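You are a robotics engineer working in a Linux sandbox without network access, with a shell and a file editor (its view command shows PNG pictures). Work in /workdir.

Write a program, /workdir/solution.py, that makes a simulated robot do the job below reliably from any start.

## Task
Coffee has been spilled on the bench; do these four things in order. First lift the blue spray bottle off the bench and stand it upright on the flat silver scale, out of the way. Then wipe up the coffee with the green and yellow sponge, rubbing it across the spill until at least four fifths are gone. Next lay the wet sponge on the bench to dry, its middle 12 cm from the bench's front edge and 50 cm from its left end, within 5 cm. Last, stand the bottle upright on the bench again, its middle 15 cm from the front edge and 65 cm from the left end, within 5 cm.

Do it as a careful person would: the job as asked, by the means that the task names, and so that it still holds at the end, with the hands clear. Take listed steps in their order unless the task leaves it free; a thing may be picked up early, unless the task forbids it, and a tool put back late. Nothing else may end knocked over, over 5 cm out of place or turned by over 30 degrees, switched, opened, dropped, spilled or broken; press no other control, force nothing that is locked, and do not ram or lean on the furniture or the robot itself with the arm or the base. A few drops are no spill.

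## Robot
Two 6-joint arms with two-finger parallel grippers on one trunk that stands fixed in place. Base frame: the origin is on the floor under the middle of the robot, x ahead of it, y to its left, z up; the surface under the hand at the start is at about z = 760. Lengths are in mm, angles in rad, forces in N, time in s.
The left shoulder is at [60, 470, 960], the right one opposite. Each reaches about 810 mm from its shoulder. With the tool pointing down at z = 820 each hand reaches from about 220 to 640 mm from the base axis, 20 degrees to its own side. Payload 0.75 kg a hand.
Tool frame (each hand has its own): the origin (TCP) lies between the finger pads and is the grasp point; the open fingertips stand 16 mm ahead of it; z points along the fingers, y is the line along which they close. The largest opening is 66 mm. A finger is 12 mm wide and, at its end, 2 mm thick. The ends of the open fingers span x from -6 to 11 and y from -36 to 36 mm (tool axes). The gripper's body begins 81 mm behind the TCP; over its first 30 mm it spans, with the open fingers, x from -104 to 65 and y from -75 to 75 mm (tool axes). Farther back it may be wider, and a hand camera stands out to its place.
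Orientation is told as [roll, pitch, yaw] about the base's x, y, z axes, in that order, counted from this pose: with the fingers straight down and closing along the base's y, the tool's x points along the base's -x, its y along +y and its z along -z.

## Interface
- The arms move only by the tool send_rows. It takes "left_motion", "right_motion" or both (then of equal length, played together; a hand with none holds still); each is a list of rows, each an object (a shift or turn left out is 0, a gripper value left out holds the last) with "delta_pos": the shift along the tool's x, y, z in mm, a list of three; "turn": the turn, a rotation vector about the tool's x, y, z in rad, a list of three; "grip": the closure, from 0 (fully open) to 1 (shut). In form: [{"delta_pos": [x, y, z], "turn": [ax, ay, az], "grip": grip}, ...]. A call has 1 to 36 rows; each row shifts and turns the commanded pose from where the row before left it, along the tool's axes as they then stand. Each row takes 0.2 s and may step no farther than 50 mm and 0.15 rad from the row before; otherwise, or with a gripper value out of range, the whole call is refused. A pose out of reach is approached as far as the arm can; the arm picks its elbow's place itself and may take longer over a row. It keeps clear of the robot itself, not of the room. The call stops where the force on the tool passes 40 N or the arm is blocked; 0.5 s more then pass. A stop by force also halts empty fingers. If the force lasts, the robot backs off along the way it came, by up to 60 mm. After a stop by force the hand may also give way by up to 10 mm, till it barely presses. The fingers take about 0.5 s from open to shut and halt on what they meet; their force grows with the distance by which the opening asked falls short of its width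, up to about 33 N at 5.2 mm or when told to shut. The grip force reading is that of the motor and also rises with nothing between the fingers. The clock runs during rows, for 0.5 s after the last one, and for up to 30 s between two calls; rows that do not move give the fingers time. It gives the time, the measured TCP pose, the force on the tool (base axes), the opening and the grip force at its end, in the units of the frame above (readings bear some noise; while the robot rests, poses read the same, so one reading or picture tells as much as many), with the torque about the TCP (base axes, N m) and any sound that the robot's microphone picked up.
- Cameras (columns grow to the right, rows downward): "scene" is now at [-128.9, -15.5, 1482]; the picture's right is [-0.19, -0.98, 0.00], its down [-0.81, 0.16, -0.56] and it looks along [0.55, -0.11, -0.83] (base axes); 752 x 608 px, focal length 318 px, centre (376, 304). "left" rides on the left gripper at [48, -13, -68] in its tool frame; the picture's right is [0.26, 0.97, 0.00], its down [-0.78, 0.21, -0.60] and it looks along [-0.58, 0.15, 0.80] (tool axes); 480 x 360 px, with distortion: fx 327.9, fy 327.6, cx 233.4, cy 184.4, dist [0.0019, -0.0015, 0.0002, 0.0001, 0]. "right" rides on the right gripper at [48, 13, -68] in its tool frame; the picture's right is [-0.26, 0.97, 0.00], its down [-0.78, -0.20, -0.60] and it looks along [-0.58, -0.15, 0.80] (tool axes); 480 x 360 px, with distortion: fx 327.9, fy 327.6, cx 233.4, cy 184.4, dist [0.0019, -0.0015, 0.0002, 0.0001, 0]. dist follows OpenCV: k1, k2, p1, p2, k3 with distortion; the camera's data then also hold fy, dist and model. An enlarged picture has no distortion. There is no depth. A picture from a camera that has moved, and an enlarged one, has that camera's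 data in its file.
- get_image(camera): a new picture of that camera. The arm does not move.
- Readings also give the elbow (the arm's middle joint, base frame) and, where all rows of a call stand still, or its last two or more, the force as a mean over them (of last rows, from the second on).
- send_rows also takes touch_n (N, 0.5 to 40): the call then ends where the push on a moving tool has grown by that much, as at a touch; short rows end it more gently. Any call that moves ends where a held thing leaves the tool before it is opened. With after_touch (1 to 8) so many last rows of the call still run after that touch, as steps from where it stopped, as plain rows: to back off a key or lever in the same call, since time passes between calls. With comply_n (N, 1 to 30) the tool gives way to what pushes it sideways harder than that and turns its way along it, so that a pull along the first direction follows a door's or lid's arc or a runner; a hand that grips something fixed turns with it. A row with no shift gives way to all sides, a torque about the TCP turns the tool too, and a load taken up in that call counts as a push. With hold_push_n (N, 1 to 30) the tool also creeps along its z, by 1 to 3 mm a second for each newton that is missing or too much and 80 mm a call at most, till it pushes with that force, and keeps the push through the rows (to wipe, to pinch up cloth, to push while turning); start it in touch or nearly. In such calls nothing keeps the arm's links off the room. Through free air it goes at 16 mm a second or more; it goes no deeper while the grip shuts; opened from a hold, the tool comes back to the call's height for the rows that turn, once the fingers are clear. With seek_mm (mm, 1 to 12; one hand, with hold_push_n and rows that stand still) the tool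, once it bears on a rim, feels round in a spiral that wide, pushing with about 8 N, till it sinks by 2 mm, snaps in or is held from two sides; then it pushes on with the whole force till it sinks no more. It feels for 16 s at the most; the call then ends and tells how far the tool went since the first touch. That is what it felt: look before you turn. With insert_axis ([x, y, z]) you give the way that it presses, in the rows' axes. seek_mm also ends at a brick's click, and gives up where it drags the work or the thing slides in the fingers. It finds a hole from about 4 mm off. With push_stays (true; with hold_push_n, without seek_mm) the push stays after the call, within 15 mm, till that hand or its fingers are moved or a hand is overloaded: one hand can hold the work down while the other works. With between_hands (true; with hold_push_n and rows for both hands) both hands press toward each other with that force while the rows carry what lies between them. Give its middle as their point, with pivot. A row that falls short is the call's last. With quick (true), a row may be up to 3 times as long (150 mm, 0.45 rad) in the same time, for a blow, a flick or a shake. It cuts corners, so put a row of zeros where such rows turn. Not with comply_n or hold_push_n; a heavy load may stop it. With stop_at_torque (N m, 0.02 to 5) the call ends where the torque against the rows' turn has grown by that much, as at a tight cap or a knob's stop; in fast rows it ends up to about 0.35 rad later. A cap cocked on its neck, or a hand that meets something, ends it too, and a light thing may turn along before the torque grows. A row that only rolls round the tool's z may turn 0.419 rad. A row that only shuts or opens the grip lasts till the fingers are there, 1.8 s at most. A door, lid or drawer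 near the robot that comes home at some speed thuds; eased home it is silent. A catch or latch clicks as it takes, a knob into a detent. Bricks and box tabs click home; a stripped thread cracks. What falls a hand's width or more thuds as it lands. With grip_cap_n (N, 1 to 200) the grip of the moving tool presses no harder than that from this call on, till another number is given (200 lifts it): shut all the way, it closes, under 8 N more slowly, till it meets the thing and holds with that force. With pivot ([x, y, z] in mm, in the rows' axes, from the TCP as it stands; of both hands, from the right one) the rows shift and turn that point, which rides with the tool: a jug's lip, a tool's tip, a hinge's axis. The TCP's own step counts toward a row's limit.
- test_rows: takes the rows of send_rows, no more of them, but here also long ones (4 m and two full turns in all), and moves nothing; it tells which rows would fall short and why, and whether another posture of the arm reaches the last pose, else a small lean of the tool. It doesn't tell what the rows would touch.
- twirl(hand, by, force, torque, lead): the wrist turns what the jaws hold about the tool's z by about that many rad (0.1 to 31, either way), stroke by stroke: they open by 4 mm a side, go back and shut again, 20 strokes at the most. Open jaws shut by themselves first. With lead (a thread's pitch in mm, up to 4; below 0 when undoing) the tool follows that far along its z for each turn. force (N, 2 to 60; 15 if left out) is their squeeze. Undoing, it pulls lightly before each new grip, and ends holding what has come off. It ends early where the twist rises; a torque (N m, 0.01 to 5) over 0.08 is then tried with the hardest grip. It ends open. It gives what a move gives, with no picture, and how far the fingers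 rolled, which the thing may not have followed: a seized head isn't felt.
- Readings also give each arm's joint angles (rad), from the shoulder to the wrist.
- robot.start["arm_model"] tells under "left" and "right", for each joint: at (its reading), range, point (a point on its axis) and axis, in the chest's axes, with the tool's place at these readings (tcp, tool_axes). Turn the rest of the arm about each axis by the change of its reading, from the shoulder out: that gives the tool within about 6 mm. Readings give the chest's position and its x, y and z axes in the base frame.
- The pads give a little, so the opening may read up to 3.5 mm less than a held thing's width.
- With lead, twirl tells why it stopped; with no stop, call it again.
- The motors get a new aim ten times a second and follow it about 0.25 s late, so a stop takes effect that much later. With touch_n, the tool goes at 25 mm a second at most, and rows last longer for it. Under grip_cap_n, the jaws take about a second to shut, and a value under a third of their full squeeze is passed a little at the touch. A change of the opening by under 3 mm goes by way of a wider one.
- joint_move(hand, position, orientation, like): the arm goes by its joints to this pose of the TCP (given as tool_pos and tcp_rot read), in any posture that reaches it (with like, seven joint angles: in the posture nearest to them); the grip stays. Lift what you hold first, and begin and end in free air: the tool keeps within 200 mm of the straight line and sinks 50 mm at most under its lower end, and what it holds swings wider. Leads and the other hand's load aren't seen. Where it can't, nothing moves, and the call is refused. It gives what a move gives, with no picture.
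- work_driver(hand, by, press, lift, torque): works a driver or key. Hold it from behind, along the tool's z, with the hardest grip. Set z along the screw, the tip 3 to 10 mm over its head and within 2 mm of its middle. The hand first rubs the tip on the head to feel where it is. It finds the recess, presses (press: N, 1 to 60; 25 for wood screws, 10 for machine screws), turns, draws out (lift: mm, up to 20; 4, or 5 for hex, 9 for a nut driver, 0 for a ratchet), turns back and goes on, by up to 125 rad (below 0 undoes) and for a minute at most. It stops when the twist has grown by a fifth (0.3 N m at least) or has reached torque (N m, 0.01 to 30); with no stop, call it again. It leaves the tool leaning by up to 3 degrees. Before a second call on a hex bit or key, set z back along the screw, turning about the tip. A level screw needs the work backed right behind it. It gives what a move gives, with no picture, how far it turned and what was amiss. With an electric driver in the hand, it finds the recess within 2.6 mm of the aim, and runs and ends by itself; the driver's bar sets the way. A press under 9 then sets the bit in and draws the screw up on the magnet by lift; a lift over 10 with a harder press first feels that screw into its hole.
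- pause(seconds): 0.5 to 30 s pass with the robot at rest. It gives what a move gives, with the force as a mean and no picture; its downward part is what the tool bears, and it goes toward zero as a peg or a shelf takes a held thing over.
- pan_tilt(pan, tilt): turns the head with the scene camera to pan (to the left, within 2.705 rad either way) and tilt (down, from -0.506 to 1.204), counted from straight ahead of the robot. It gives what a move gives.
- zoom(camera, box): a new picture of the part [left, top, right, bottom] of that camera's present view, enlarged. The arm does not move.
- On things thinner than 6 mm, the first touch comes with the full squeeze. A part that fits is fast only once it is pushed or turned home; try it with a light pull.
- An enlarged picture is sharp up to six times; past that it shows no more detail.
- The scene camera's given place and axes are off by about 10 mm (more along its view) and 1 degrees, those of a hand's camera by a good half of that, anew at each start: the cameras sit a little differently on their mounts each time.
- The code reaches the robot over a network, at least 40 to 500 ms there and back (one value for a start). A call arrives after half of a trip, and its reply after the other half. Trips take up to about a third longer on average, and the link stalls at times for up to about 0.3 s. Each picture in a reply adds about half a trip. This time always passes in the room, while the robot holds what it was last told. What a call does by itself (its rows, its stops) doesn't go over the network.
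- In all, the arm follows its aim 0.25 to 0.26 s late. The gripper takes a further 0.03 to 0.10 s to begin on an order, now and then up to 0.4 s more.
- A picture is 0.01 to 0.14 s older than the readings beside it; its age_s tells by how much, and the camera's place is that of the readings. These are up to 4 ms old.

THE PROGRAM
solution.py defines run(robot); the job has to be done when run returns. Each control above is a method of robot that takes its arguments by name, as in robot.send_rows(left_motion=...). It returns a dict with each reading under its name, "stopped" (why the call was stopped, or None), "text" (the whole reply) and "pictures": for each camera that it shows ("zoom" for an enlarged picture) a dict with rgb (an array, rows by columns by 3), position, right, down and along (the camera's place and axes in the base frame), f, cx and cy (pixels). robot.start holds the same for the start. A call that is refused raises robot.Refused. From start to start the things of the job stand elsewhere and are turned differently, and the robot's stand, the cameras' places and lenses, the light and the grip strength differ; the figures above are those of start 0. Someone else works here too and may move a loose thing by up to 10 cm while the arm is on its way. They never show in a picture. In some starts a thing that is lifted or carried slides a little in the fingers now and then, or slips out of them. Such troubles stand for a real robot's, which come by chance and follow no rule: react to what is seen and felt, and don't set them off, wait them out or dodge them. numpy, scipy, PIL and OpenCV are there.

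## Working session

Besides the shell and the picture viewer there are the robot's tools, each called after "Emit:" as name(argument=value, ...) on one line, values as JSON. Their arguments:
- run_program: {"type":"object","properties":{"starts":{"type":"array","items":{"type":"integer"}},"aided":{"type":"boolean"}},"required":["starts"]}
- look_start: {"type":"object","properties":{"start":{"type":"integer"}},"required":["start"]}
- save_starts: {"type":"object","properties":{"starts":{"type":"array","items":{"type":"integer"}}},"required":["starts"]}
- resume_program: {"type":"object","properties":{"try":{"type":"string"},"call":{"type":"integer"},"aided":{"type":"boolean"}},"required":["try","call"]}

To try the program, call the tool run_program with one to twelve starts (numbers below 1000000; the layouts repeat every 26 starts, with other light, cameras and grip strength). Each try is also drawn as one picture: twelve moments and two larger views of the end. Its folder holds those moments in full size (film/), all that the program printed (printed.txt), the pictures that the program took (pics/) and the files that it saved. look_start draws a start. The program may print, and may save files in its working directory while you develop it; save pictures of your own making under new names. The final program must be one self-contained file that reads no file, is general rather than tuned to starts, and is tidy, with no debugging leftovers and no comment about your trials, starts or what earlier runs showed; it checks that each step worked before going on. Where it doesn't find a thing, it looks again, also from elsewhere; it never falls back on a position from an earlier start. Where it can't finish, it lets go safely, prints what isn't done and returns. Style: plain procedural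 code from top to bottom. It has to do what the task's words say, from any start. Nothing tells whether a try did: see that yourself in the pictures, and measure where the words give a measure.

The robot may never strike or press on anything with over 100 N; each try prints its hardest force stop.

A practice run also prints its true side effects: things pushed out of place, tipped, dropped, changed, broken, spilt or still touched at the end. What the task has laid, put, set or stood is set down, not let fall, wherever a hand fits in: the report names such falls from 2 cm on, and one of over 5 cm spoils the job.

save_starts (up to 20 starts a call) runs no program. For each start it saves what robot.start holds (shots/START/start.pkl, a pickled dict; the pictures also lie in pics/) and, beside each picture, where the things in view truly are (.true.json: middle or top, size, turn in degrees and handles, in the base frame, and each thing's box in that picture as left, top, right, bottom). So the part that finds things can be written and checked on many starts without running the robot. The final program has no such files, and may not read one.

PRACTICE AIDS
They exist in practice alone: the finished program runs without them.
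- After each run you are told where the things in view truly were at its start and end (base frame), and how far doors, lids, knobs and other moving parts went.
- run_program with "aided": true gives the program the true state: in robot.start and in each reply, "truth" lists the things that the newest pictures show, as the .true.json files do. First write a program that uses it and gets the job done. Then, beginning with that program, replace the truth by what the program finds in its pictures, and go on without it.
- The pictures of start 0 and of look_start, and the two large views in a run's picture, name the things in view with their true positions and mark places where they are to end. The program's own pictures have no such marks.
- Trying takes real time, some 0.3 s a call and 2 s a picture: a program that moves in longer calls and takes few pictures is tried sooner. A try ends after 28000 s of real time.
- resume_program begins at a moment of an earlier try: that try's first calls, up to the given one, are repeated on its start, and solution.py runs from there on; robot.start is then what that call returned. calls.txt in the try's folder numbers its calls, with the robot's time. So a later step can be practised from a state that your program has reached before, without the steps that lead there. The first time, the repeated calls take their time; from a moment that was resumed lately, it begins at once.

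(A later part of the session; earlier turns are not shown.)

View /workdir/pics/a.png

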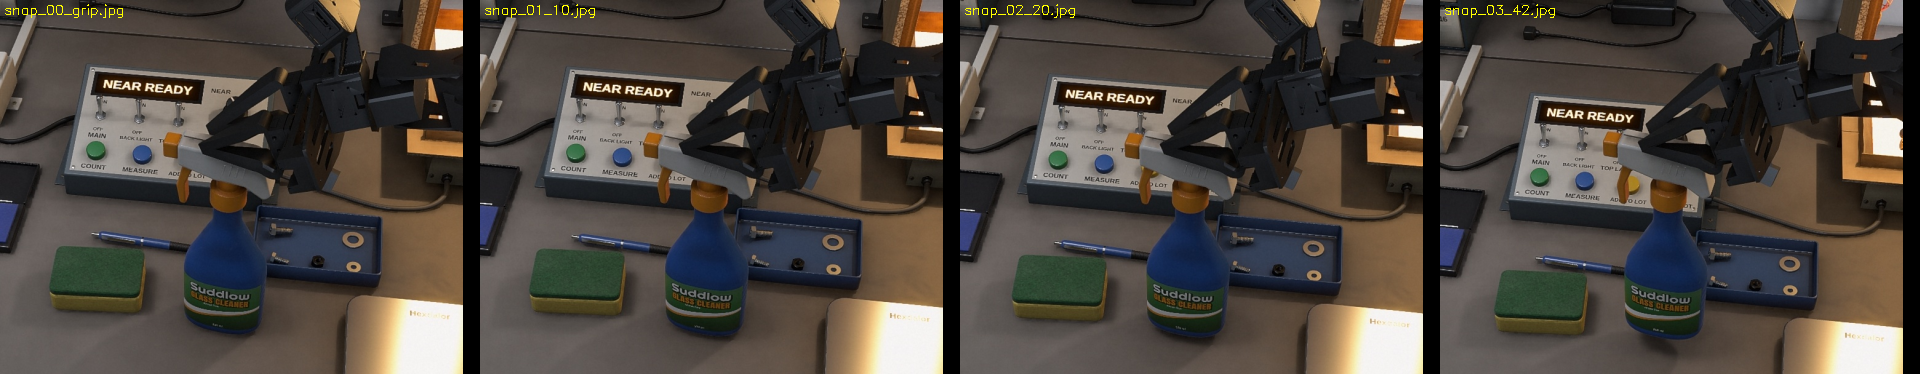

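```bash
cd /workdir; cat src/a_head.py src/b_vision.py
```

```text
"""Stand a spray bottle on the scale, wipe up a coffee spill, then put sponge and bottle in their places.

Lengths are in mm, angles in rad, all in the base frame unless a name says otherwise.
A pose is a position and a rotation matrix.
"""
import itertools

import cv2
import numpy as np
from scipy.ndimage import map_coordinates
from scipy.optimize import minimize
from scipy.spatial.transform import Rotation

# The task: places as (from the bench's front edge, from its left end).
SPONGE_PLACE = (120.0, 500.0)
BOTTLE_PLACE = (150.0, 650.0)

# The things.
BENCH_Z = 760.0
SCALE_TOP_Z = BENCH_Z + 18.0
SCALE_HALF = np.array([110.0, 85.0])
PAN_BEHIND_MIDDLE = 18.0
SPONGE_HALF = np.array([47.0, 32.3])
SPONGE_HEIGHT = 32.0

# The robot.
UP = np.array([0.0, 0.0, 1.0])
TOOL_DOWN = np.diag([-1.0, 1.0, -1.0])
SHOULDER = {"left": np.array([60.0, 470.0, 960.0]), "right": np.array([60.0, -470.0, 960.0])}
PARK = {"left": np.array([310.0, 450.0, 1070.0]), "right": np.array([310.0, -500.0, 1070.0])}
TRAVEL_Z = 1050.0
UPPER_ARM, FOREARM, WRIST_TO_TCP = 306.0, 300.0, 200.0
JOINT_LAG = np.array([2.0, 14.0, 0.0, 7.0, 3.0, 3.0, 2.0]) / 1000
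FULL_OPENING = 66.0
# Outline of one open finger in the tool frame, as the hand camera sees it.
FINGER_OUTLINE = np.array([[14.2, 45.3, -14], [7.2, 34.6, 16], [7.0, 33.3, 16], [-2.8, 33.3, 16], [-12.0, 35.4, -14]])

readings = {}
known = {}


# ---------------------------------------------------------------- geometry

def about_z(angle):
    return Rotation.from_euler("z", angle).as_matrix()


def heading_of(vector):
    return float(np.arctan2(vector[1], vector[0]))


def wrap(angle):
    return (angle + np.pi) % (2 * np.pi) - np.pi


def camera_axes(pic):
    return np.array([pic["right"], pic["down"], pic["along"]]).T


def to_pixels(pic, in_camera):
    depth = np.maximum(in_camera[..., 2:], 5.0)
    return (pic["cx"], pic["cy"]) + pic["f"] * in_camera[..., :2] / depth


def project(pic, points):
    return to_pixels(pic, (np.asarray(points, float) - pic["position"]) @ camera_axes(pic))


def grid(x_range, y_range, step, z):
    """Points of a level plane; rows run along x, columns along y."""
    x, y = np.meshgrid(np.arange(*x_range, step), np.arange(*y_range, step), indexing="ij")
    return np.dstack([x, y, np.full(x.shape, z)])


def sample(pic, image, points):
    """Values of an image of this picture where the points (rows by columns by 3) show."""
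    pixels = project(pic, points).astype(np.float32)
    return cv2.remap(image, pixels[..., 0], pixels[..., 1], cv2.INTER_LINEAR)


# ---------------------------------------------------------------- colours and shapes

def ramp(value, zero, one):
    return np.clip((value - zero) / (one - zero), 0, 1)


def colour_maps(pic):
    """How strongly each pixel has each colour of interest, from 0 to 1."""
    if "colours" not in pic:
        smooth = cv2.GaussianBlur(pic["rgb"].astype(np.float32) / 255, (0, 0), 0.7)
        hue, sat, val = cv2.split(cv2.cvtColor(smooth, cv2.COLOR_RGB2HSV))
        lit = ramp(val, 0.04, 0.09)
        blue = ramp(hue, 195, 205) * ramp(hue, 255, 240) * ramp(sat, 0.35, 0.65) * lit
        green = ramp(hue, 70, 95) * ramp(hue, 185, 170) * ramp(sat, 0.15, 0.35) * lit
        pic["colours"] = {
            "orange": ramp(hue, 8, 16) * ramp(hue, 48, 42) * ramp(sat, 0.55, 0.8) * ramp(val, 0.08, 0.16),
            "yellow": ramp(hue, 24, 34) * ramp(hue, 95, 70) * ramp(sat, 0.4, 0.6) * lit,
            "brown": ramp(hue, 2, 10) * ramp(hue, 50, 42) * ramp(sat, 0.45, 0.7) * lit,
            "green": green,
            "blue": blue,
            "blue or green": np.minimum(blue + green, 1),
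            "log": np.log(smooth.mean(axis=2) + 0.03),
        }
    return pic["colours"]


def oval(half_x, half_y, z, power=1.0):
    angle = np.linspace(0, 2 * np.pi, 20, endpoint=False)
    unit = np.c_[np.cos(angle), np.sin(angle)]
    return np.c_[np.sign(unit) * abs(unit) ** power * (half_x, half_y), np.full(len(angle), z)]


def slab(outline_xz, half_y):
    return np.array([[x, y, z] for x, z in outline_xz for y in (-half_y, half_y)], float)


def rounded_block(half, radius, z_low, z_high):
    angle = np.radians(np.arange(7.5, 360, 15))
    unit = np.c_[np.cos(angle), np.sin(angle)]
    outline = np.sign(unit) * (half - radius) + unit * radius
    return np.array([[x, y, z] for x, y in outline for z in (z_low, z_high)])


# Each thing is a set of convex parts with their share of two colours. Its origin is the middle of
# its underside and z points up; x points along the bottle's nozzle and along the sponge's length.
BOTTLE = {
    "colours": ("orange", "blue or green"),
    "weights": (1.0, 0.5),
    "yaws": np.radians(np.arange(0, 360, 30)),
    "parts": [
        ((0, 1), np.r_[oval(41, 26, 4, 0.8), oval(41, 26, 15, 0.8)]),
        ((0, 0.85), np.r_[oval(41, 26, 15, 0.8), oval(41, 26, 57, 0.8)]),
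        ((0, 0), np.r_[oval(41, 27, 15, 0.8)[12:19], oval(41, 27, 57, 0.8)[12:19]]),
        ((0, 0.95), np.r_[oval(41, 26, 57, 0.8), oval(41, 26, 86, 0.8)]),
        ((0, 1), np.r_[oval(41, 26, 86, 0.8), oval(27, 19, 115), oval(12, 12, 142)]),
        ((0, 1), np.r_[oval(12, 12, 142), oval(12, 12, 164)]),
        ((1, 0), np.r_[oval(16, 16, 164), oval(16, 16, 183)]),
        ((1, 0), np.r_[oval(10, 10, 183), oval(10, 10, 196)]),
        ((0, 0), slab([(-38, 194), (0, 194), (45, 203), (45, 224), (-27, 225)], 11.6)),
        ((0, 0), slab([(-41, 186), (-35, 186), (-18, 194), (-27, 225)], 11.6)),
        ((1, 0), slab([(45, 206), (58, 206), (58, 221), (45, 221)], 7.5)),
        ((1, 0), slab([(32, 203), (38, 203), (46.7, 176.5), (40.7, 176.5)], 6.4)),
        ((1, 0), slab([(39.6, 156), (43.8, 156), (46.7, 176.5), (40.7, 176.5)], 6.4)),
    ],
}
SPONGE = {
    "colours": ("green", "yellow"),
    "weights": (1.0, 0.5),
    "yaws": np.radians(np.arange(0, 180, 30)),
    "parts": [
        ((0, 1), rounded_block(SPONGE_HALF, 8, 0, 25)),
        ((1, 0), rounded_block(SPONGE_HALF - 0.5, 8, 25, SPONGE_HEIGHT - 0.5)),
    ],
}
FIT_PRIOR = np.array([0.02, 0.02, 0.4, 0.3, 0.3, 0.02])


# ---------------------------------------------------------------- fitting a shape to a picture

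def outlines(pic, thing, pos, rot):
    """The parts' outlines in the picture with their colours, farthest first."""
    axes = camera_axes(pic)
    parts = [(colour, (points @ rot.T + pos - pic["position"]) @ axes) for colour, points in thing["parts"]]
    parts.sort(key=lambda part: -np.linalg.norm(part[1], axis=1).min())
    return [(colour, cv2.convexHull(to_pixels(pic, points).astype(np.float32))[:, 0]) for colour, points in parts]


def cut_window(pic, thing, pos, rot, size):
    """The colour maps around the thing, scaled so that it spans about `size` pixels."""
    corners = np.vstack([outline for _, outline in outlines(pic, thing, pos, rot)])
    limit = np.array(pic["rgb"].shape[1::-1])
    low, high = np.clip(corners.min(axis=0), 0, limit), np.clip(corners.max(axis=0), 0, limit)
    span = max((high - low).max(), 20.0)
    low = np.clip(low - 0.35 * span, 0, limit - 8).astype(int)
    high = np.clip(high + 0.35 * span, low + 8, limit).astype(int)
    shape = np.maximum((high - low) * size / span, 4).astype(int)
    maps = colour_maps(pic)
    layers = [maps[name] for name in thing["colours"]] + [pic.get("unhidden", np.ones_like(maps["log"]))]
    cut = cv2.resize(np.dstack(layers)[low[1]:high[1], low[0]:high[0]], tuple(shape), interpolation=cv2.INTER_AREA)
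    return {"low": low, "scale": shape / (high - low), "seen": cut[..., :2], "unhidden": cut[..., 2:]}


def draw(pic, thing, pos, rot, window):
    """The colour maps that the thing would give in the window."""
    rows, columns = window["seen"].shape[:2]
    canvas = np.zeros((3 * rows, 3 * columns, 3), np.uint8)
    for colour, outline in outlines(pic, thing, pos, rot):
        corners = (outline + 0.5 - window["low"]) * 3 * window["scale"] - 0.5
        cv2.fillConvexPoly(canvas, np.round(16 * corners).astype(np.int32), (255 * colour[0], 255 * colour[1], 0), 8, 4)
    return cv2.resize(canvas, (columns, rows), interpolation=cv2.INTER_AREA)[..., :2].astype(np.float32) / 255


def nudged(pos, rot, change, pivot):
    """The pose shifted by change[:3], turned about its z by change[5] / 50 and tilted about the pivot by change[3:5] / 50."""
    tilt = Rotation.from_rotvec(np.r_[change[3:5] / 50, 0]).as_matrix()
    return pivot + tilt @ (pos + change[:3] - pivot), tilt @ rot @ about_z(change[5] / 50)


def refine(pic, thing, pos, rot, free, size, blur, rounds=8):
    """Gauss-Newton steps on the free ones of the six pose numbers; gives the pose."""
    window = cut_window(pic, thing, pos, rot, size)
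    weight = window["unhidden"] * np.float32(thing["weights"])
    pivot = pic.get("tcp", pos)
    distance = np.linalg.norm(pos - pic["position"])
    steps = np.eye(6)[list(free)] * 0.7 * distance / (pic["f"] * window["scale"][0])

    def misfit(change):
        drawn = draw(pic, thing, *nudged(pos, rot, change, pivot), window)
        return np.r_[cv2.GaussianBlur((drawn - window["seen"]) * weight, (0, 0), blur).ravel(), FIT_PRIOR * change]

    change = np.zeros(6)
    error = misfit(change)
    for _ in range(rounds):
        slopes = np.array([misfit(change + step) - misfit(change - step) for step in steps]) / 2
        stride = -np.linalg.solve(slopes @ slopes.T, slopes @ error) @ steps
        trials = [(misfit(change + share * stride), share) for share in (2.0, 1.0, 0.4)]
        better, share = min(trials, key=lambda trial: trial[0] @ trial[0])
        if better @ better > 0.9999 * (error @ error):
            break
        change, error = change + share * stride, better
    return nudged(pos, rot, change, pivot)


def agreement(pic, thing, pos, rot):
    """For each of the thing's two colours, the share of its expected area that shows that colour."""
    window = cut_window(pic, thing, pos, rot, 100)
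    drawn = draw(pic, thing, pos, rot, window) * window["unhidden"]
    return np.minimum(drawn, window["seen"]).sum(axis=(0, 1)) / (drawn.sum(axis=(0, 1)) + 10)


def fit_standing(pic, thing, pos):
    """Pose of a thing that stands level at the height of pos, somewhere near it, at any yaw."""
    fits = [refine(pic, thing, pos, about_z(yaw), (0, 1, 5), 36, 1.5, 5) for yaw in thing["yaws"]]
    fits.sort(key=lambda fit: -agreement(pic, thing, *fit) @ thing["weights"])
    fits = [refine(pic, thing, *fit, (0, 1, 5), 110, 1.0) for fit in fits[:3]]
    return max(fits, key=lambda fit: agreement(pic, thing, *fit) @ thing["weights"])


def peaks(score, points, count, apart):
    """The places of the highest scores, some way apart."""
    score, found = score.copy(), []
    while len(found) < count and score.max() > 0.1:
        found.append(points[np.unravel_index(score.argmax(), score.shape)])
        score[np.linalg.norm(points - found[-1], axis=2) < apart] = 0
    return found


def bottle_candidates(pic):
    """Places where something blue stands up under something orange."""
    maps = colour_maps(pic)
    points = grid((200, 640), (-480, 480), 5.0, BENCH_Z)
    blue = np.mean([sample(pic, maps["blue"], points + z * UP) for z in range(90, 151, 10)], axis=0)
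    orange = cv2.blur(cv2.dilate(sample(pic, maps["orange"], points + 178 * UP), np.ones((5, 5))), (7, 7))
    return peaks(cv2.blur(blue, (5, 3)) * (0.2 + 0.8 * orange), points, 4, 60)


def sponge_candidates(pic):
    """Places of sponge-sized green patches, nearer ones first."""
    maps = colour_maps(pic)
    points = grid((200, 660), (-480, 560), 5.0, BENCH_Z)
    green = cv2.blur(sample(pic, maps["green"], points + SPONGE_HEIGHT * UP), (13, 13))
    return peaks(green * (1 - points[..., 0] / 1200), points, 4, 70)


# ---------------------------------------------------------------- bench, scale, spill and fingers in a picture

def innermost_edge(pic, start, outward, length, width):
    """The first long, straight step from light to dark on the way outward from start, at bench height.

    Gives the middle of that line and its turn from square to `outward`, or None.
    """
    maps = colour_maps(pic)
    usable = cv2.erode(np.float32(maps["blue"] < 0.15), np.ones((5, 5)))
    points = grid((0, width), (-length / 2, length / 2), 2.0, 0.0)
    turns = np.arange(-0.12, 0.121, 0.004)
    scores = []
    for turn in turns:
        sheared = points - points[..., 1:2] * (np.tan(turn), 0, 0)
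        placed = sheared @ about_z(outward).T + start
        view, valid = sample(pic, maps["log"], placed), sample(pic, usable, placed) > 0.99
        scores.append((np.clip(view[:-3] - view[3:], -0.15, 0.15) * valid[:-3] * valid[3:]).mean(axis=1))
    scores = np.array(scores)
    best = cv2.GaussianBlur(scores, (3, 3), 0).max(axis=0)
    strong = np.flatnonzero(best > max(0.6 * best.max(), 0.045))
    if len(strong) == 0:
        return None
    row = strong[0] + best[strong[0]:strong[0] + 6].argmax()
    turn = turns[cv2.GaussianBlur(scores, (3, 3), 0)[:, row].argmax()]
    return start + about_z(outward) @ (points[row, 0, 0] + 3, 0, 0), turn


def bench_edges(pic):
    """A point of the bench's front edge, a point of its left end and the heading square to the front edge."""
    front = innermost_edge(pic, np.array([420.0, 50.0, BENCH_Z]), np.pi, 800, 300)
    if front is None:
        return None
    point, heading = front
    end = innermost_edge(pic, point + about_z(heading) @ (250, 250, 0), heading + np.pi / 2, 480, 650)
    return None if end is None else (point, end[0], heading)


def scale_outline(pic, heading):
    """Middle, yaw and clearness of the light, uncoloured rectangle of the scale's size."""
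    maps = colour_maps(pic)
    points = grid((-330, 330), (-560, 560), 2.5, 0.0)
    half_x, half_y = np.round(SCALE_HALF / 2.5).astype(int)
    best = (-1.0, None, None)
    for yaw in heading + np.radians(np.arange(-44, 45, 2)):
        placed = points @ about_z(yaw).T + (400, -100, SCALE_TOP_Z)
        view = sample(pic, maps["log"], placed)
        along_x = np.roll(view, -1, 0) - np.roll(view, 1, 0)
        along_y = np.roll(view, -1, 1) - np.roll(view, 1, 1)
        sides = []
        for sign in (1, -1):
            across = cv2.dilate(cv2.blur(np.clip(sign * along_x, -0.1, 0.25), (2 * half_y - 11, 1)), np.ones((3, 1)))
            lengthwise = cv2.dilate(cv2.blur(np.clip(sign * along_y, -0.1, 0.25), (1, 2 * half_x - 11)), np.ones((1, 3)))
            sides += [np.roll(across, sign * half_x, 0), np.roll(lengthwise, sign * half_y, 1)]
        coloured = cv2.blur(sample(pic, maps["blue"], placed), (2 * half_y, 2 * half_x))
        score = cv2.GaussianBlur(np.mean(sides, axis=0) / 0.25 - ramp(coloured, 0.25, 0.5), (0, 0), 0.8)
        score[(placed[..., 0] < 230) | (placed[..., 0] > 600)] = -1
        index = np.unravel_index(score.argmax(), score.shape)
        if score[index] > best[0]:
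            best = (float(score[index]), placed[index], yaw)
    return best[1], best[2], best[0]


def brown_patches(pic, points):
    """Mask, on a grid of bench points, of the brown patches with their glints filled in."""
    brown = np.uint8(sample(pic, colour_maps(pic)["brown"], points) > 0.5)
    contours, _ = cv2.findContours(brown, cv2.RETR_EXTERNAL, cv2.CHAIN_APPROX_SIMPLE)
    return cv2.drawContours(brown, contours, -1, 1, cv2.FILLED)


def finger_score(pics, offsets, gap):
    """How well the fingers' outline lies on dark-to-light edges if the camera sits off by each offset."""
    share = np.linspace(0.1, 0.9, 14)[:, None]
    starts, ends = [], []
    for side, (first, second) in itertools.product((1, -1), ((0, 1), (2, 3), (2, 3), (3, 4))):
        a, b = FINGER_OUTLINE[[first, second][::side]] * (1, side, 1)
        starts.append(a + (b - a) * share)
        ends.append(a + (b - a) * (share + 0.01))
    total = 0.0
    for pic in pics:
        here, ahead = (project(pic, np.vstack(points) - offsets[:, None]) for points in (starts, ends))
        along = (ahead - here) / np.linalg.norm(ahead - here, axis=-1, keepdims=True)
        inward = gap * along[..., ::-1] * (1, -1)
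        outer, inner = (map_coordinates(pic["level"], np.moveaxis(at[..., ::-1], -1, 0), order=1, mode="nearest")
                        for at in (here - inward, here + inward))
        total = total + np.tanh((outer - inner) / 4).mean(axis=-1)
    return total / len(pics)


def mount_offset(pics):
    """How far a hand camera sits from its stated place, from pictures (in the tool frame) of the open fingers."""
    across = np.arange(-18, 18.1, 1.5)
    offsets = np.array(list(itertools.product(across, across, np.arange(-16, 17, 4.0)))) @ camera_axes(pics[0]).T
    first = offsets[finger_score(pics, offsets, 3.5).argmax()]
    for gap in (3.0, 1.5):
        first = minimize(lambda offset: -finger_score(pics, offset[None], gap)[0], first, method="Nelder-Mead",
                         options={"initial_simplex": first + np.eye(4, 3, -1), "xatol": 0.03, "fatol": 1e-4}).x
    return first
```

```bash
cd /workdir; cat src/c_motion.py src/d_look.py
```

```text
# ---------------------------------------------------------------- moving

def tool_pose(hand):
    rot = Rotation.from_euler("xyz", readings[hand + "_tcp_rot"]).as_matrix() @ TOOL_DOWN
    return np.array(readings[hand + "_tool_pos"], float), rot


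def attitude(heading, lean):
    """Tool rotation with the fingers leaning from straight down toward `heading` and closing across it."""
    return Rotation.from_euler("yz", [-lean, heading]).as_matrix() @ TOOL_DOWN


def outward(hand, pos):
    return heading_of(pos - SHOULDER[hand])


def strain(hand, pos, rot):
    """How awkward the pose is for the arm: it grows as elbow or wrist straighten, and is infinite out of reach."""
    wrist = pos - WRIST_TO_TCP * rot[:, 2] - SHOULDER[hand]
    distance, level = np.linalg.norm(wrist), np.linalg.norm(wrist[:2])
    if not 170 < distance < UPPER_ARM + FOREARM - 8:
        return np.inf
    slope = np.arcsin(wrist[2] / distance) - np.arccos((distance**2 + FOREARM**2 - UPPER_ARM**2) / (2 * distance * FOREARM))
    bend = np.arccos(np.r_[wrist[:2] / level * np.cos(slope), np.sin(slope)] @ rot[:, 2])
    return (max(distance - 545, 0) / 45) ** 2 + (max(0.4 - bend, 0) / 0.25) ** 2 if bend < 2.1 else np.inf


def between(start, end, share):
    turn = Rotation.from_matrix(start[1].T @ end[1]).as_rotvec()
    return start[0] + share * (end[0] - start[0]), start[1] @ Rotation.from_rotvec(share * turn).as_matrix()


def forward(hand, joints):
    """The tool's pose at these joint angles, and how it shifts and turns with each joint."""
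    model = known["arms"][hand]
    shift, rot = np.array(readings["chest position"]), np.transpose(readings["chest axes"])
    points, axes = [], []
    for point, axis, turn in zip(np.array(model["point"]), np.array(model["axis"]), joints - model["at"]):
        points.append(shift + rot @ point)
        axes.append(rot @ axis)
        rot = rot @ Rotation.from_rotvec(axis * turn).as_matrix()
        shift = points[-1] - rot @ point
    pos = shift + rot @ model["tcp"]
    return pos, rot @ np.transpose(model["tool_axes"]), np.c_[np.cross(axes, pos - points), axes].T


def joints_for(hand, pose, joints):
    """The joint angles, near the given ones, that put the tool at the pose."""
    weight = np.repeat([1 / WRIST_TO_TCP, 1.0], 3)
    for _ in range(3):
        pos, rot, slopes = forward(hand, joints)
        error = np.r_[pose[0] - pos, Rotation.from_matrix(pose[1] @ rot.T).as_rotvec()] * weight
        slopes = slopes * weight[:, None]
        joints = joints + slopes.T @ np.linalg.solve(slopes @ slopes.T + 1e-3 * np.eye(6), error)
    return joints


def present_joints(hand):
    return joints_for(hand, tool_pose(hand), np.array(readings[hand + "_joint angles"]))


def line(start, end, step):
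    """Poses from one to another, easing in and out, no farther apart than `step`."""
    angle = Rotation.from_matrix(start[1].T @ end[1]).magnitude()
    count = max(2, int(np.ceil(1.5 * max(np.linalg.norm(end[0] - start[0]) / step, angle / min(0.1, step / 150)))))
    share = np.linspace(0, 1, count + 1)
    return [between(start, end, value) for value in share**2 * (3 - 2 * share)]


def rows_through(poses):
    return [{"delta_pos": (rot.T @ (next_pos - pos)).tolist(), "turn": Rotation.from_matrix(rot.T @ next_rot).as_rotvec().tolist()}
            for (pos, rot), (next_pos, next_rot) in zip(poses, poses[1:])]


def send(robot, hand, rows, **options):
    for first in range(0, len(rows), 36):
        readings.update(robot.send_rows(**{hand + "_motion": rows[first:first + 36]}, **options))
        if readings["stopped"]:
            raise RuntimeError(f"the {hand} arm was stopped: {readings['stopped']}")


def move(robot, hand, pos, rot, step=30.0, within=None):
    """Goes straight to the pose, and again till it is `within` that distance.

    Friction holds each joint some way behind its aim, so the aim leads by that much in the joint's direction of travel.
    """
    for _ in range(4):
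        joints, lead = present_joints(hand), known.get(hand + " lead", 0 * JOINT_LAG)
        aims = []
        for pose in line(tool_pose(hand), (pos, rot), step):
            before, joints = joints, joints_for(hand, pose, joints)
            lead = np.clip(lead + 10 * (joints - before), -JOINT_LAG, JOINT_LAG)
            ahead = forward(hand, joints)[2] @ lead
            aims.append((pose[0] + ahead[:3], Rotation.from_rotvec(ahead[3:]).as_matrix() @ pose[1]))
        send(robot, hand, rows_through(aims))
        known[hand + " lead"] = np.clip(joints + lead - present_joints(hand), -JOINT_LAG, JOINT_LAG)
        if within is None or np.linalg.norm(tool_pose(hand)[0] - pos) < within:
            break


def set_grip(robot, hand, closure, **options):
    send(robot, hand, [{"grip": closure}, {}], **options)
    return readings[hand + "_opening"]


def overhead(hand, pos, rot):
    """The place over pos at travelling height, drawn in toward the shoulder as far as the arm needs."""
    high = np.r_[pos[:2], max(pos[2], TRAVEL_Z)]
    inward = about_z(outward(hand, pos)) @ (-10, 0, 0)
    return min((high + count * inward for count in range(16)), key=lambda place: max(strain(hand, place, rot), 0.7))


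def park(robot, hand):
    """Takes the empty hand up over everything and out to its own side."""
    pos, rot = tool_pose(hand)
    if np.linalg.norm(pos - PARK[hand]) > 30:
        if pos[2] < TRAVEL_Z - 15:
            move(robot, hand, overhead(hand, pos, rot), rot)
        move(robot, hand, PARK[hand], attitude(outward(hand, PARK[hand]), 0.0))


def travel(robot, hand, pos, rot):
    """Brings the parked hand to a pose from above."""
    if pos[2] < TRAVEL_Z - 40:
        move(robot, hand, overhead(hand, pos, rot), rot)
    move(robot, hand, pos, rot)


def lower_till_borne(robot, hand, depth):
    """Lowers the hand by short steps till it lags behind them because what it holds bears on something."""
    (x, y, _), rot = tool_pose(hand)
    lags = 0
    for _ in range(int(depth / 5)):
        height = tool_pose(hand)[0][2]
        move(robot, hand, np.array([x, y, height - 5]), rot)
        lags = lags + 1 if height - tool_pose(hand)[0][2] < 2.2 else 0
        if lags == 2:
            return
    raise RuntimeError("nothing was felt under the hand")


def release(robot, hand):
    """Opens the fingers and draws them back along their length and upward."""
    set_grip(robot, hand, 0.0)
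    pos, rot = tool_pose(hand)
    move(robot, hand, pos - rot @ (0, 0, 80 + 30 * rot[2, 2]) + 12 * UP, rot, 20.0)
# ---------------------------------------------------------------- looking

HEAD_POSES = ((0.15, 0.95), (0.5, 0.85), (-0.25, 0.9))


def scene_pictures(robot):
    """Whole pictures of the bench, one head pose after another for as long as they are asked for."""
    for pan, tilt in HEAD_POSES:
        if abs(np.subtract(readings["head pan, tilt"], (pan, tilt))).max() > 0.03:
            readings.update(robot.pan_tilt(pan=pan, tilt=tilt))
        yield robot.get_image(camera="scene")["pictures"]["scene"]


def zoom_on(robot, pic, point, radius):
    """An enlarged picture of what lies within `radius` of the point."""
    half = pic["f"] * radius / ((point - pic["position"]) @ pic["along"])
    limit = np.array(pic["rgb"].shape[1::-1])
    middle = np.clip(project(pic, point), half, limit - half)
    box = np.clip(np.r_[middle - half, middle + half], 0, np.r_[limit, limit])
    return robot.zoom(camera="scene", box=[int(value) for value in box])["pictures"]["zoom"]


def find_bench(robot):
    """The bench's front left corner and its axes: away from the front edge, and to the left."""
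    for pic in scene_pictures(robot):
        edges = bench_edges(pic)
        if edges is not None:
            front, end, heading = edges
            axes = about_z(heading)
            return front + axes[:, 1] * ((end - front) @ axes[:, 1]), axes
    raise RuntimeError("the bench's edges were not found")


def bench_place(from_front, from_left):
    corner, axes = known["bench"]
    return corner + axes @ (from_front, -from_left, 0)


def find_scale(robot):
    """The pose of the middle of the scale's top."""
    for pic in scene_pictures(robot):
        middle, yaw, clearness = scale_outline(pic, heading_of(known["bench"][1][:, 0]))
        if clearness > 0.45:
            return middle, about_z(yaw)
    raise RuntimeError("the scale was not found")


def on_scale(pos, margin=0.0):
    middle, rot = known["scale"]
    return bool((abs((pos - middle) @ rot)[:2] < SCALE_HALF - margin).all())


def find_bottle(robot):
    """The pose of the standing bottle, as the scene camera has it."""
    for pic in scene_pictures(robot):
        for place in bottle_candidates(pic):
            close = zoom_on(robot, pic, place + 120 * UP, 170)
            pos, rot = fit_standing(close, BOTTLE, place)
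            if on_scale(pos - (20, 0, 0), 10):
                pos, rot = fit_standing(close, BOTTLE, np.r_[pos[0] - 15, pos[1], SCALE_TOP_Z])
            if (agreement(close, BOTTLE, pos, rot) > (0.6, 0.6)).all():
                return pos, rot
    raise RuntimeError("no standing bottle was found")


def find_sponge(robot):
    """The pose of the lying sponge, as the scene camera has it."""
    for pic in scene_pictures(robot):
        for place in sponge_candidates(pic):
            close = zoom_on(robot, pic, place + 16 * UP, 130)
            pos, rot = fit_standing(close, SPONGE, place)
            if (agreement(close, SPONGE, pos, rot) > (0.75, 0.4)).all():
                return pos, rot
    raise RuntimeError("the sponge was not found")


def find_spill(robot):
    """Bench points, 1 mm apart, of the largest brown patch."""
    for pic in scene_pictures(robot):
        front = bench_place(0, 600)
        points = grid((front[0], front[0] + 280), (-450, 450), 2.0, BENCH_Z)
        middle, rot = known["scale"]
        clear = (abs((points - middle) @ rot)[..., :2] > SCALE_HALF + 20).any(axis=2)
        count, labels, stats, _ = cv2.connectedComponentsWithStats(brown_patches(pic, points) * clear)
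        if count > 1 and stats[1:, cv2.CC_STAT_AREA].max() > 150:
            return coffee_near(robot, pic, points[labels == 1 + stats[1:, cv2.CC_STAT_AREA].argmax()])
    raise RuntimeError("the spill was not found")


def coffee_near(robot, pic, spill):
    """Bench points, 1 mm apart, that show coffee on or around a patch."""
    low, high = spill.min(axis=0) - 25, spill.max(axis=0) + 25
    points = grid((low[0], high[0]), (low[1], high[1]), 1.0, BENCH_Z)
    close = zoom_on(robot, pic, spill.mean(axis=0), np.linalg.norm(high - low) / 2 + 30)
    return points[brown_patches(close, points) > 0]


def finger_mask(pic, pos, rot):
    """1 where the open fingers leave the hand camera's view free."""
    mask = np.ones(pic["rgb"].shape[:2], np.float32)
    for side in (1, -1):
        finger = np.array([[x, side * y, 16] for x in (-3.5, 8) for y in (33, 35.5)]
                          + [[x, side * y, -45] for x in (-23, 23) for y in (36, 58)])
        outline = cv2.convexHull(project(pic, pos + finger @ rot.T).astype(np.int32))
        cv2.fillConvexPoly(mask, outline, 0)
    return cv2.erode(mask, np.ones((5, 5)))


def hand_picture(robot, hand):
    """A picture past the open fingers, with the camera's place put right by where they show in it."""
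    pic = robot.get_image(camera=hand)["pictures"][hand]
    pos, rot = tool_pose(hand)
    in_tool = {name: pic[name] @ rot for name in ("right", "down", "along")}
    level = cv2.GaussianBlur(np.sqrt(pic["rgb"].max(axis=2).astype(np.float32)), (0, 0), 1)
    views = known.setdefault(hand + " views", [])
    if len(views) < 4:
        views.append({**pic, **in_tool, "position": (pic["position"] - pos) @ rot, "level": level})
        known[hand + " mount"] = mount_offset(views)
    pic["position"] = pic["position"] + rot @ known[hand + " mount"]
    pic["unhidden"] = finger_mask(pic, pos, rot)
    pic["tcp"] = pos
    return pic


def measure(robot, hand, thing, pos, rot, free=range(6)):
    """The thing's pose near the expected one, seen from the hand, in terms of that arm's readings.

    The hand is tilted a little from its reading, so the thing seems tilted; its place is put right for that.
    """
    pic = hand_picture(robot, hand)
    fit = pic["tcp"] + tilt_of(rot) @ (pos - pic["tcp"]), rot
    fit = refine(pic, thing, *fit, (0, 1), 24, 2.5)
    fit = refine(pic, thing, *fit, [number for number in free if number != 2], 60, 1.5)
    found, rot = refine(pic, thing, *fit, free, 130, 1.0)
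    shown = agreement(pic, thing, found, rot)
    found = pic["tcp"] + tilt_of(rot).T @ (found - pic["tcp"])
    if shown[0] < 0.6 or rot[2, 2] < np.cos(0.2) or np.linalg.norm(found - pos) > 50:
        raise RuntimeError("the thing is not where the hand expected it")
    return found, rot


def tilt_of(rot):
    """The least rotation that takes the vertical to this rotation's z axis."""
    axis = np.cross(UP, rot[:, 2])
    return Rotation.from_rotvec(axis / np.sinc(np.arccos(np.clip(rot[2, 2], -1, 1)) / np.pi)).as_matrix()
```

```bash
cd /workdir; cat src/e_task.py src/z_debug.py; cat build.sh x.sh lg.sh; ls; ls runs 2>/dev/null | tail -30
```

```text
# ---------------------------------------------------------------- planning a grip

def plan_grip(pos, rot, grip, leans, destinations, rise):
    """Hand, turn (0 or pi) and lean for a grip across the thing's y axis, and the tool's heading at its destinations.

    Takes the least lean that leaves the arm at ease all the way.
    """
    best = (np.inf, None)
    for hand, flip, lean in itertools.product(SHOULDER, (0.0, np.pi), leans):
        heading = heading_of(rot[:, 0]) + flip
        start = pos + rot @ grip + rise * UP, attitude(heading, lean)
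        if abs(wrap(heading - outward(hand, pos))) > np.radians(110) or lean + strain(hand, *start) > best[0]:
            continue
        for aside in np.radians(np.arange(-90, 91, 15)):
            final = outward(hand, destinations[0]) + aside
            ends = [(np.r_[place[:2], start[0][2]], attitude(final, lean)) for place in destinations]
            worst = max(strain(hand, *between(start, end, share)) for end in ends for share in np.linspace(0, 1, 5))
            cost = lean + worst + 0.12 * abs(wrap(final - heading)) + 0.03 * abs(aside)
            if cost < best[0]:
                best = (cost, (hand, flip, lean, final))
    if best[1] is None:
        raise RuntimeError("neither arm reaches")
    return best[1]


def grip_pose(pos, rot, grip, flip, lean):
    """The tool's pose when it holds the thing."""
    return pos + tilt_of(rot).T @ rot @ grip, rot @ attitude(flip, lean)


def let_go(robot):
    """Sets down whatever a hand holds, opens it and parks it."""
    for hand in SHOULDER:
        if np.linalg.norm(tool_pose(hand)[0] - PARK[hand]) > 30:
            if 8 < readings[hand + "_opening"] < FULL_OPENING - 3 and readings[hand + "_finger_force"] > 1:
                lower_till_borne(robot, hand, 80)
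            release(robot, hand)
            park(robot, hand)


# ---------------------------------------------------------------- the bottle

BOTTLE_GRIP = np.array([1.0, 0.0, 208.0])
CARRY_HEIGHT = 42.0


def bottle_viewpoint(hand, pos, rot, grip_heading):
    """A tool pose, short of the bottle and over its top, from which the hand camera sees it at a slant."""
    best = (np.inf, None)
    for aside in np.radians(np.arange(-90, 91, 10)):
        heading = outward(hand, pos) + aside
        view = pos + about_z(heading) @ (-150, 0, 262), attitude(heading, np.radians(18))
        end_on = ramp(abs(np.cos(heading - heading_of(rot[:, 0]))), 0.7, 1.0)
        cost = strain(hand, *view) + end_on + 0.3 * abs(aside) + 0.2 * abs(wrap(heading - grip_heading))
        if cost < best[0]:
            best = (cost, view)
    if best[1] is None:
        raise RuntimeError("the hand can't get a view of the bottle")
    return best[1]


def carry_bottle(robot, seen, place):
    """Takes the bottle by the flat sides of its head and stands it on the place (both as the scene camera has them)."""
    rise = BENCH_Z + CARRY_HEIGHT - seen[0][2]
    hand, flip, lean, final = plan_grip(*seen, BOTTLE_GRIP, np.radians(np.arange(0, 76, 7.5)), [place], rise)
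    travel(robot, hand, *bottle_viewpoint(hand, *seen, heading_of(seen[1][:, 0]) + flip))
    pos, rot = measure(robot, hand, BOTTLE, *seen)
    tcp, tool = grip_pose(pos, rot, BOTTLE_GRIP, flip, lean)
    move(robot, hand, tcp - tool @ (0, 0, 55 + 45 * np.sin(lean)) + 10 * UP, tool, 25.0)
    try: measure(robot, hand, BOTTLE, pos, rot, (0, 1))
    except RuntimeError: pass
    move(robot, hand, tcp, tool, 15.0, 3.0)
    hand_picture(robot, hand)
    if not 15 < set_grip(robot, hand, 1.0, grip_cap_n=200) < 36:
        raise RuntimeError("the fingers missed the bottle's head")
    robot.get_image(camera=hand)

    held, tool = tool_pose(hand)
    shift = place - seen[0]
    move(robot, hand, held + rise * UP, tool, 10.0, 4.0)
    tool = about_z(wrap(final - heading_of(rot[:, 0]) - flip)) @ tool
    move(robot, hand, held + np.r_[shift[:2], rise], tool, 20.0)
    robot.get_image(camera="scene")
    move(robot, hand, held + shift + 7 * UP, tool, 8.0)
    lower_till_borne(robot, hand, 45)
    release(robot, hand)
    park(robot, hand)


def pan_middle():
    middle, rot = known["scale"]
    return middle + PAN_BEHIND_MIDDLE * rot[:, 0]


# ---------------------------------------------------------------- the sponge

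SPONGE_GRIP = np.array([0.0, 0.0, 27.0])


def take_sponge(robot, seen, destinations):
    """Grips the sponge across its width; gives the hand, the TCP's offset from the sponge and the rotation to work with."""
    hand, flip, lean, final = plan_grip(*seen, SPONGE_GRIP, np.radians(np.arange(0, 41, 4)), destinations, 20)
    pos, rot = seen
    tcp, tool = grip_pose(pos, rot, SPONGE_GRIP, flip, lean)
    travel(robot, hand, tcp - tool @ (-35, 0, 110), tool)
    for height in (45, 27, 27, 27, 27):
        pos, rot = measure(robot, hand, SPONGE, pos, rot)
        tcp, tool = grip_pose(pos, rot, SPONGE_GRIP, flip, lean)
        off = (tcp + height * UP - tool_pose(hand)[0]) @ tool
        if abs(off[1]) < 0.7 and np.linalg.norm(off) < 5:
            break
        move(robot, hand, tcp + height * UP, tool, 15.0)
    move(robot, hand, tcp, tool, 8.0)
    measure(robot, hand, SPONGE, pos, rot, (0, 1, 5))
    if not 30 < set_grip(robot, hand, 1.0, grip_cap_n=8) < 62:
        raise RuntimeError("the fingers missed the sponge")
    robot.get_image(camera=hand)
    held, tool = tool_pose(hand)
    move(robot, hand, held + 28 * UP, tool, 12.0)
    return hand, held - seen[0], about_z(wrap(final - heading_of(rot[:, 0]) - flip)) @ tool


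def run(robot):
    readings.update(robot.start)
    known["arms"] = robot.start["arm_model"]
    for hand in SHOULDER:
        park(robot, hand)
    known["bench"] = find_bench(robot)
    known["scale"] = find_scale(robot)
    carry_bottle(robot, find_bottle(robot), pan_middle())
    find_bottle(robot)
    spill = find_spill(robot)
    middle = spill.mean(axis=0)
    print("spill", middle, len(spill))
    ends = [middle + (dx, 0, 0) for dx in (0, -45, 45)]
    goal = bench_place(*SPONGE_PLACE)
    hand, offset, tool = take_sponge(robot, find_sponge(robot), ends + [goal])
    pic = next(scene_pictures(robot))
    for press in (3, 6, 9):
        move(robot, hand, ends[2] + offset + 28 * UP, tool, 25.0)
        for z in (8, 4, 0, -3, -6, -9):
            if z >= -press:
                move(robot, hand, ends[2] + offset + z * UP, tool, 8.0)
        for end in (1, 2):
            move(robot, hand, ends[end] + offset - press * UP, tool, 15.0)
            zoom_on(robot, pic, middle, 130)
        robot.get_image(camera=hand)
        move(robot, hand, tool_pose(hand)[0] + 28 * UP, tool, 12.0)
        move(robot, hand, goal + offset + (0, 40, 28), tool, 25.0)
        left = len(coffee_near(robot, pic, spill))
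        print(left)
        if left < 100: break
    move(robot, hand, goal + offset + 28 * UP, tool, 25.0)
    move(robot, hand, goal + offset, tool, 8.0)
    release(robot, hand)
    park(robot, hand)
    find_sponge(robot)
    carry_bottle(robot, find_bottle(robot), bench_place(*BOTTLE_PLACE))
    find_bottle(robot)


# ======== debug tail
import pickle as _pk, time as _time
np.set_printoptions(precision=1, suppress=True, linewidth=200)
_log = open("log.txt", "w"); _fits = []; _truth = {}
def _p(*a):
    print(f"[{readings.get('clock', 0):6.1f}]", *a, file=_log, flush=True)
def _fmt(v):
    if isinstance(v, np.ndarray) and v.shape == (3, 3): return f"<yaw {np.degrees(heading_of(v[:, 0])):.1f} z {np.degrees(v[:2, 2])}>"
    if isinstance(v, np.ndarray) and v.size > 9: return f"<{v.shape} mean {v.mean(axis=0)}>"
    if isinstance(v, (tuple, list)): return "(" + ", ".join(_fmt(x) for x in v) + ")"
    if isinstance(v, float): return f"{v:.2f}"
    if isinstance(v, dict): return "{..}"
    return str(v)
def _wrap(name, extra=None):
    if name not in globals(): return
    f = globals()[name]
    def g(*a, **k):
        try: r = f(*a, **k)
        except Exception as e:
            _p(name, "RAISED", repr(e), _keep(a, k, None) if name in ("measure", "find_bottle", "find_sponge") and _last[0] else ""); raise
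        _p(name, "" if r is None else "-> " + _fmt(r), extra(a, k, r) if extra else ""); return r
    globals()[name] = g
def _sent(a, k, r):
    h = a[1]; rd = readings
    d = np.sum([x.get("delta_pos", [0, 0, 0]) for x in a[2]], axis=0)
    return f"{h[0]} n{len(a[2])} d{tool_pose(h)[1] @ d} {k or ''} at {rd[h + '_tool_pos']} F {rd[h + '_wrist_force']} op {rd[h + '_opening']} {rd[h + '_finger_force']}"
def _meas(a, k, r):
    if r is None: return ""
    pos, rot = tool_pose(a[1])
    return f"in tool {(r[0] + (208 if a[2] is BOTTLE else 32) * UP - pos) @ rot}"
_agreement = agreement; _last = [None]
def agreement(pic, thing, pos, rot):
    r = _agreement(pic, thing, pos, rot); _last[0] = (pic, thing, pos, rot, r); return r
def _keep(a, k, r):
    pic, thing, pos, rot, q = _last[0]
    im = np.ascontiguousarray(pic["rgb"][:, :, ::-1])
    if "unhidden" in pic: im[..., 2] = np.maximum(im[..., 2], 70 * (1 - pic["unhidden"]))
    for c, o in outlines(pic, thing, pos, rot): cv2.polylines(im, [np.round(o * 16).astype(np.int32)], True, (255, 0, 255), 1, cv2.LINE_AA, 4)
    cv2.imwrite(f"fit_{len(_fits):02d}.jpg", im); _fits.append(0)
    t = _truth.get("glass cleaner bottle" if thing is BOTTLE else "bench sponge"); e = ""
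    if t and r is not None: e = f"err {r[0] + (8.5 * r[1][:, 0] + 112.5 * UP if thing is BOTTLE else 16 * UP) - t['centre']}"
    return f"fit{len(_fits) - 1} q {q * 100} {e}"
for _n in ("find_bench", "find_scale", "plan_grip", "mount_offset", "find_spill", "coffee_near", "coffee_left", "lower_till_borne", "wipe_once"): _wrap(_n)
def _moved(a, k, r):
    pos, rot = tool_pose(a[1]); return f"{a[1][0]} at {pos} err {pos - a[2]} rot {np.degrees(Rotation.from_matrix(rot @ a[3].T).magnitude()):.1f} F {np.round(readings[a[1] + '_wrist_force'])} op {readings[a[1] + '_opening']}"
_wrap("set_grip", lambda a, k, r: f"{tool_pose(a[1])[0]} {readings[a[1] + '_finger_force']}"); _wrap("move", _moved); _wrap("measure", lambda a, k, r: _meas(a, k, r) + " " + _keep(a, k, r)); _wrap("find_bottle", _keep); _wrap("find_sponge", _keep)
class _Spy:
    def __init__(s, r): s.r = r
    def __getattr__(s, n):
        v = getattr(s.r, n)
        if n in ("start", "Refused"): return v
        def g(**k):
            r = v(**k)
            for t in r.get("truth") or []: _truth[t["name"]] = t
            return r
        return g
_run = run
def run(robot):
    _run(_Spy(robot))
#!/bin/sh
cd /workdir; cat src/a_head.py src/b_vision.py src/c_motion.py src/d_look.py src/e_task.py > solution.py
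[ "$1" = final ] || cat src/z_debug.py >> solution.py
python3 -c "import ast;ast.parse(open('solution.py').read())"
#!/bin/sh
cd /workdir; cat src/a_head.py src/b_vision.py src/c_motion.py src/d_look.py "$@" src/z_debug.py > solution.py
#!/bin/sh
# lg.sh RUN [from] : short log
sed 's/RuntimeError//; s/ \+/ /g; s/\[ /[/g; s/\. / /g; s/\.\]/]/g; s/stopped in row/row/; s/the force on the tool passed its limit/FORCE/' /workdir/runs/$1/log.txt | grep -v "mount_offset\|find_bench" | cut -c1-170
build.sh
exp
g.pkl
lg.sh
lib0.py
mont.py
pics
plot.py
pnp.py
runs
sheet.py
shots
solution.py
src
start0
t1.py
t10.py
t11.py
t12.py
t13.py
t2.py
t3.py
t4.py
t5.py
t6.py
t7.py
t8.py
t9.py
tab.py
vis0.py
x.sh
002_start1
004_start0
005_start5
005_start7
006_start0
007_start0
008_start0
008_start5
009_start0
010_start0
011_start0
011_start10
011_start18
011_start2
011_start5
011_start7
012_start18
```

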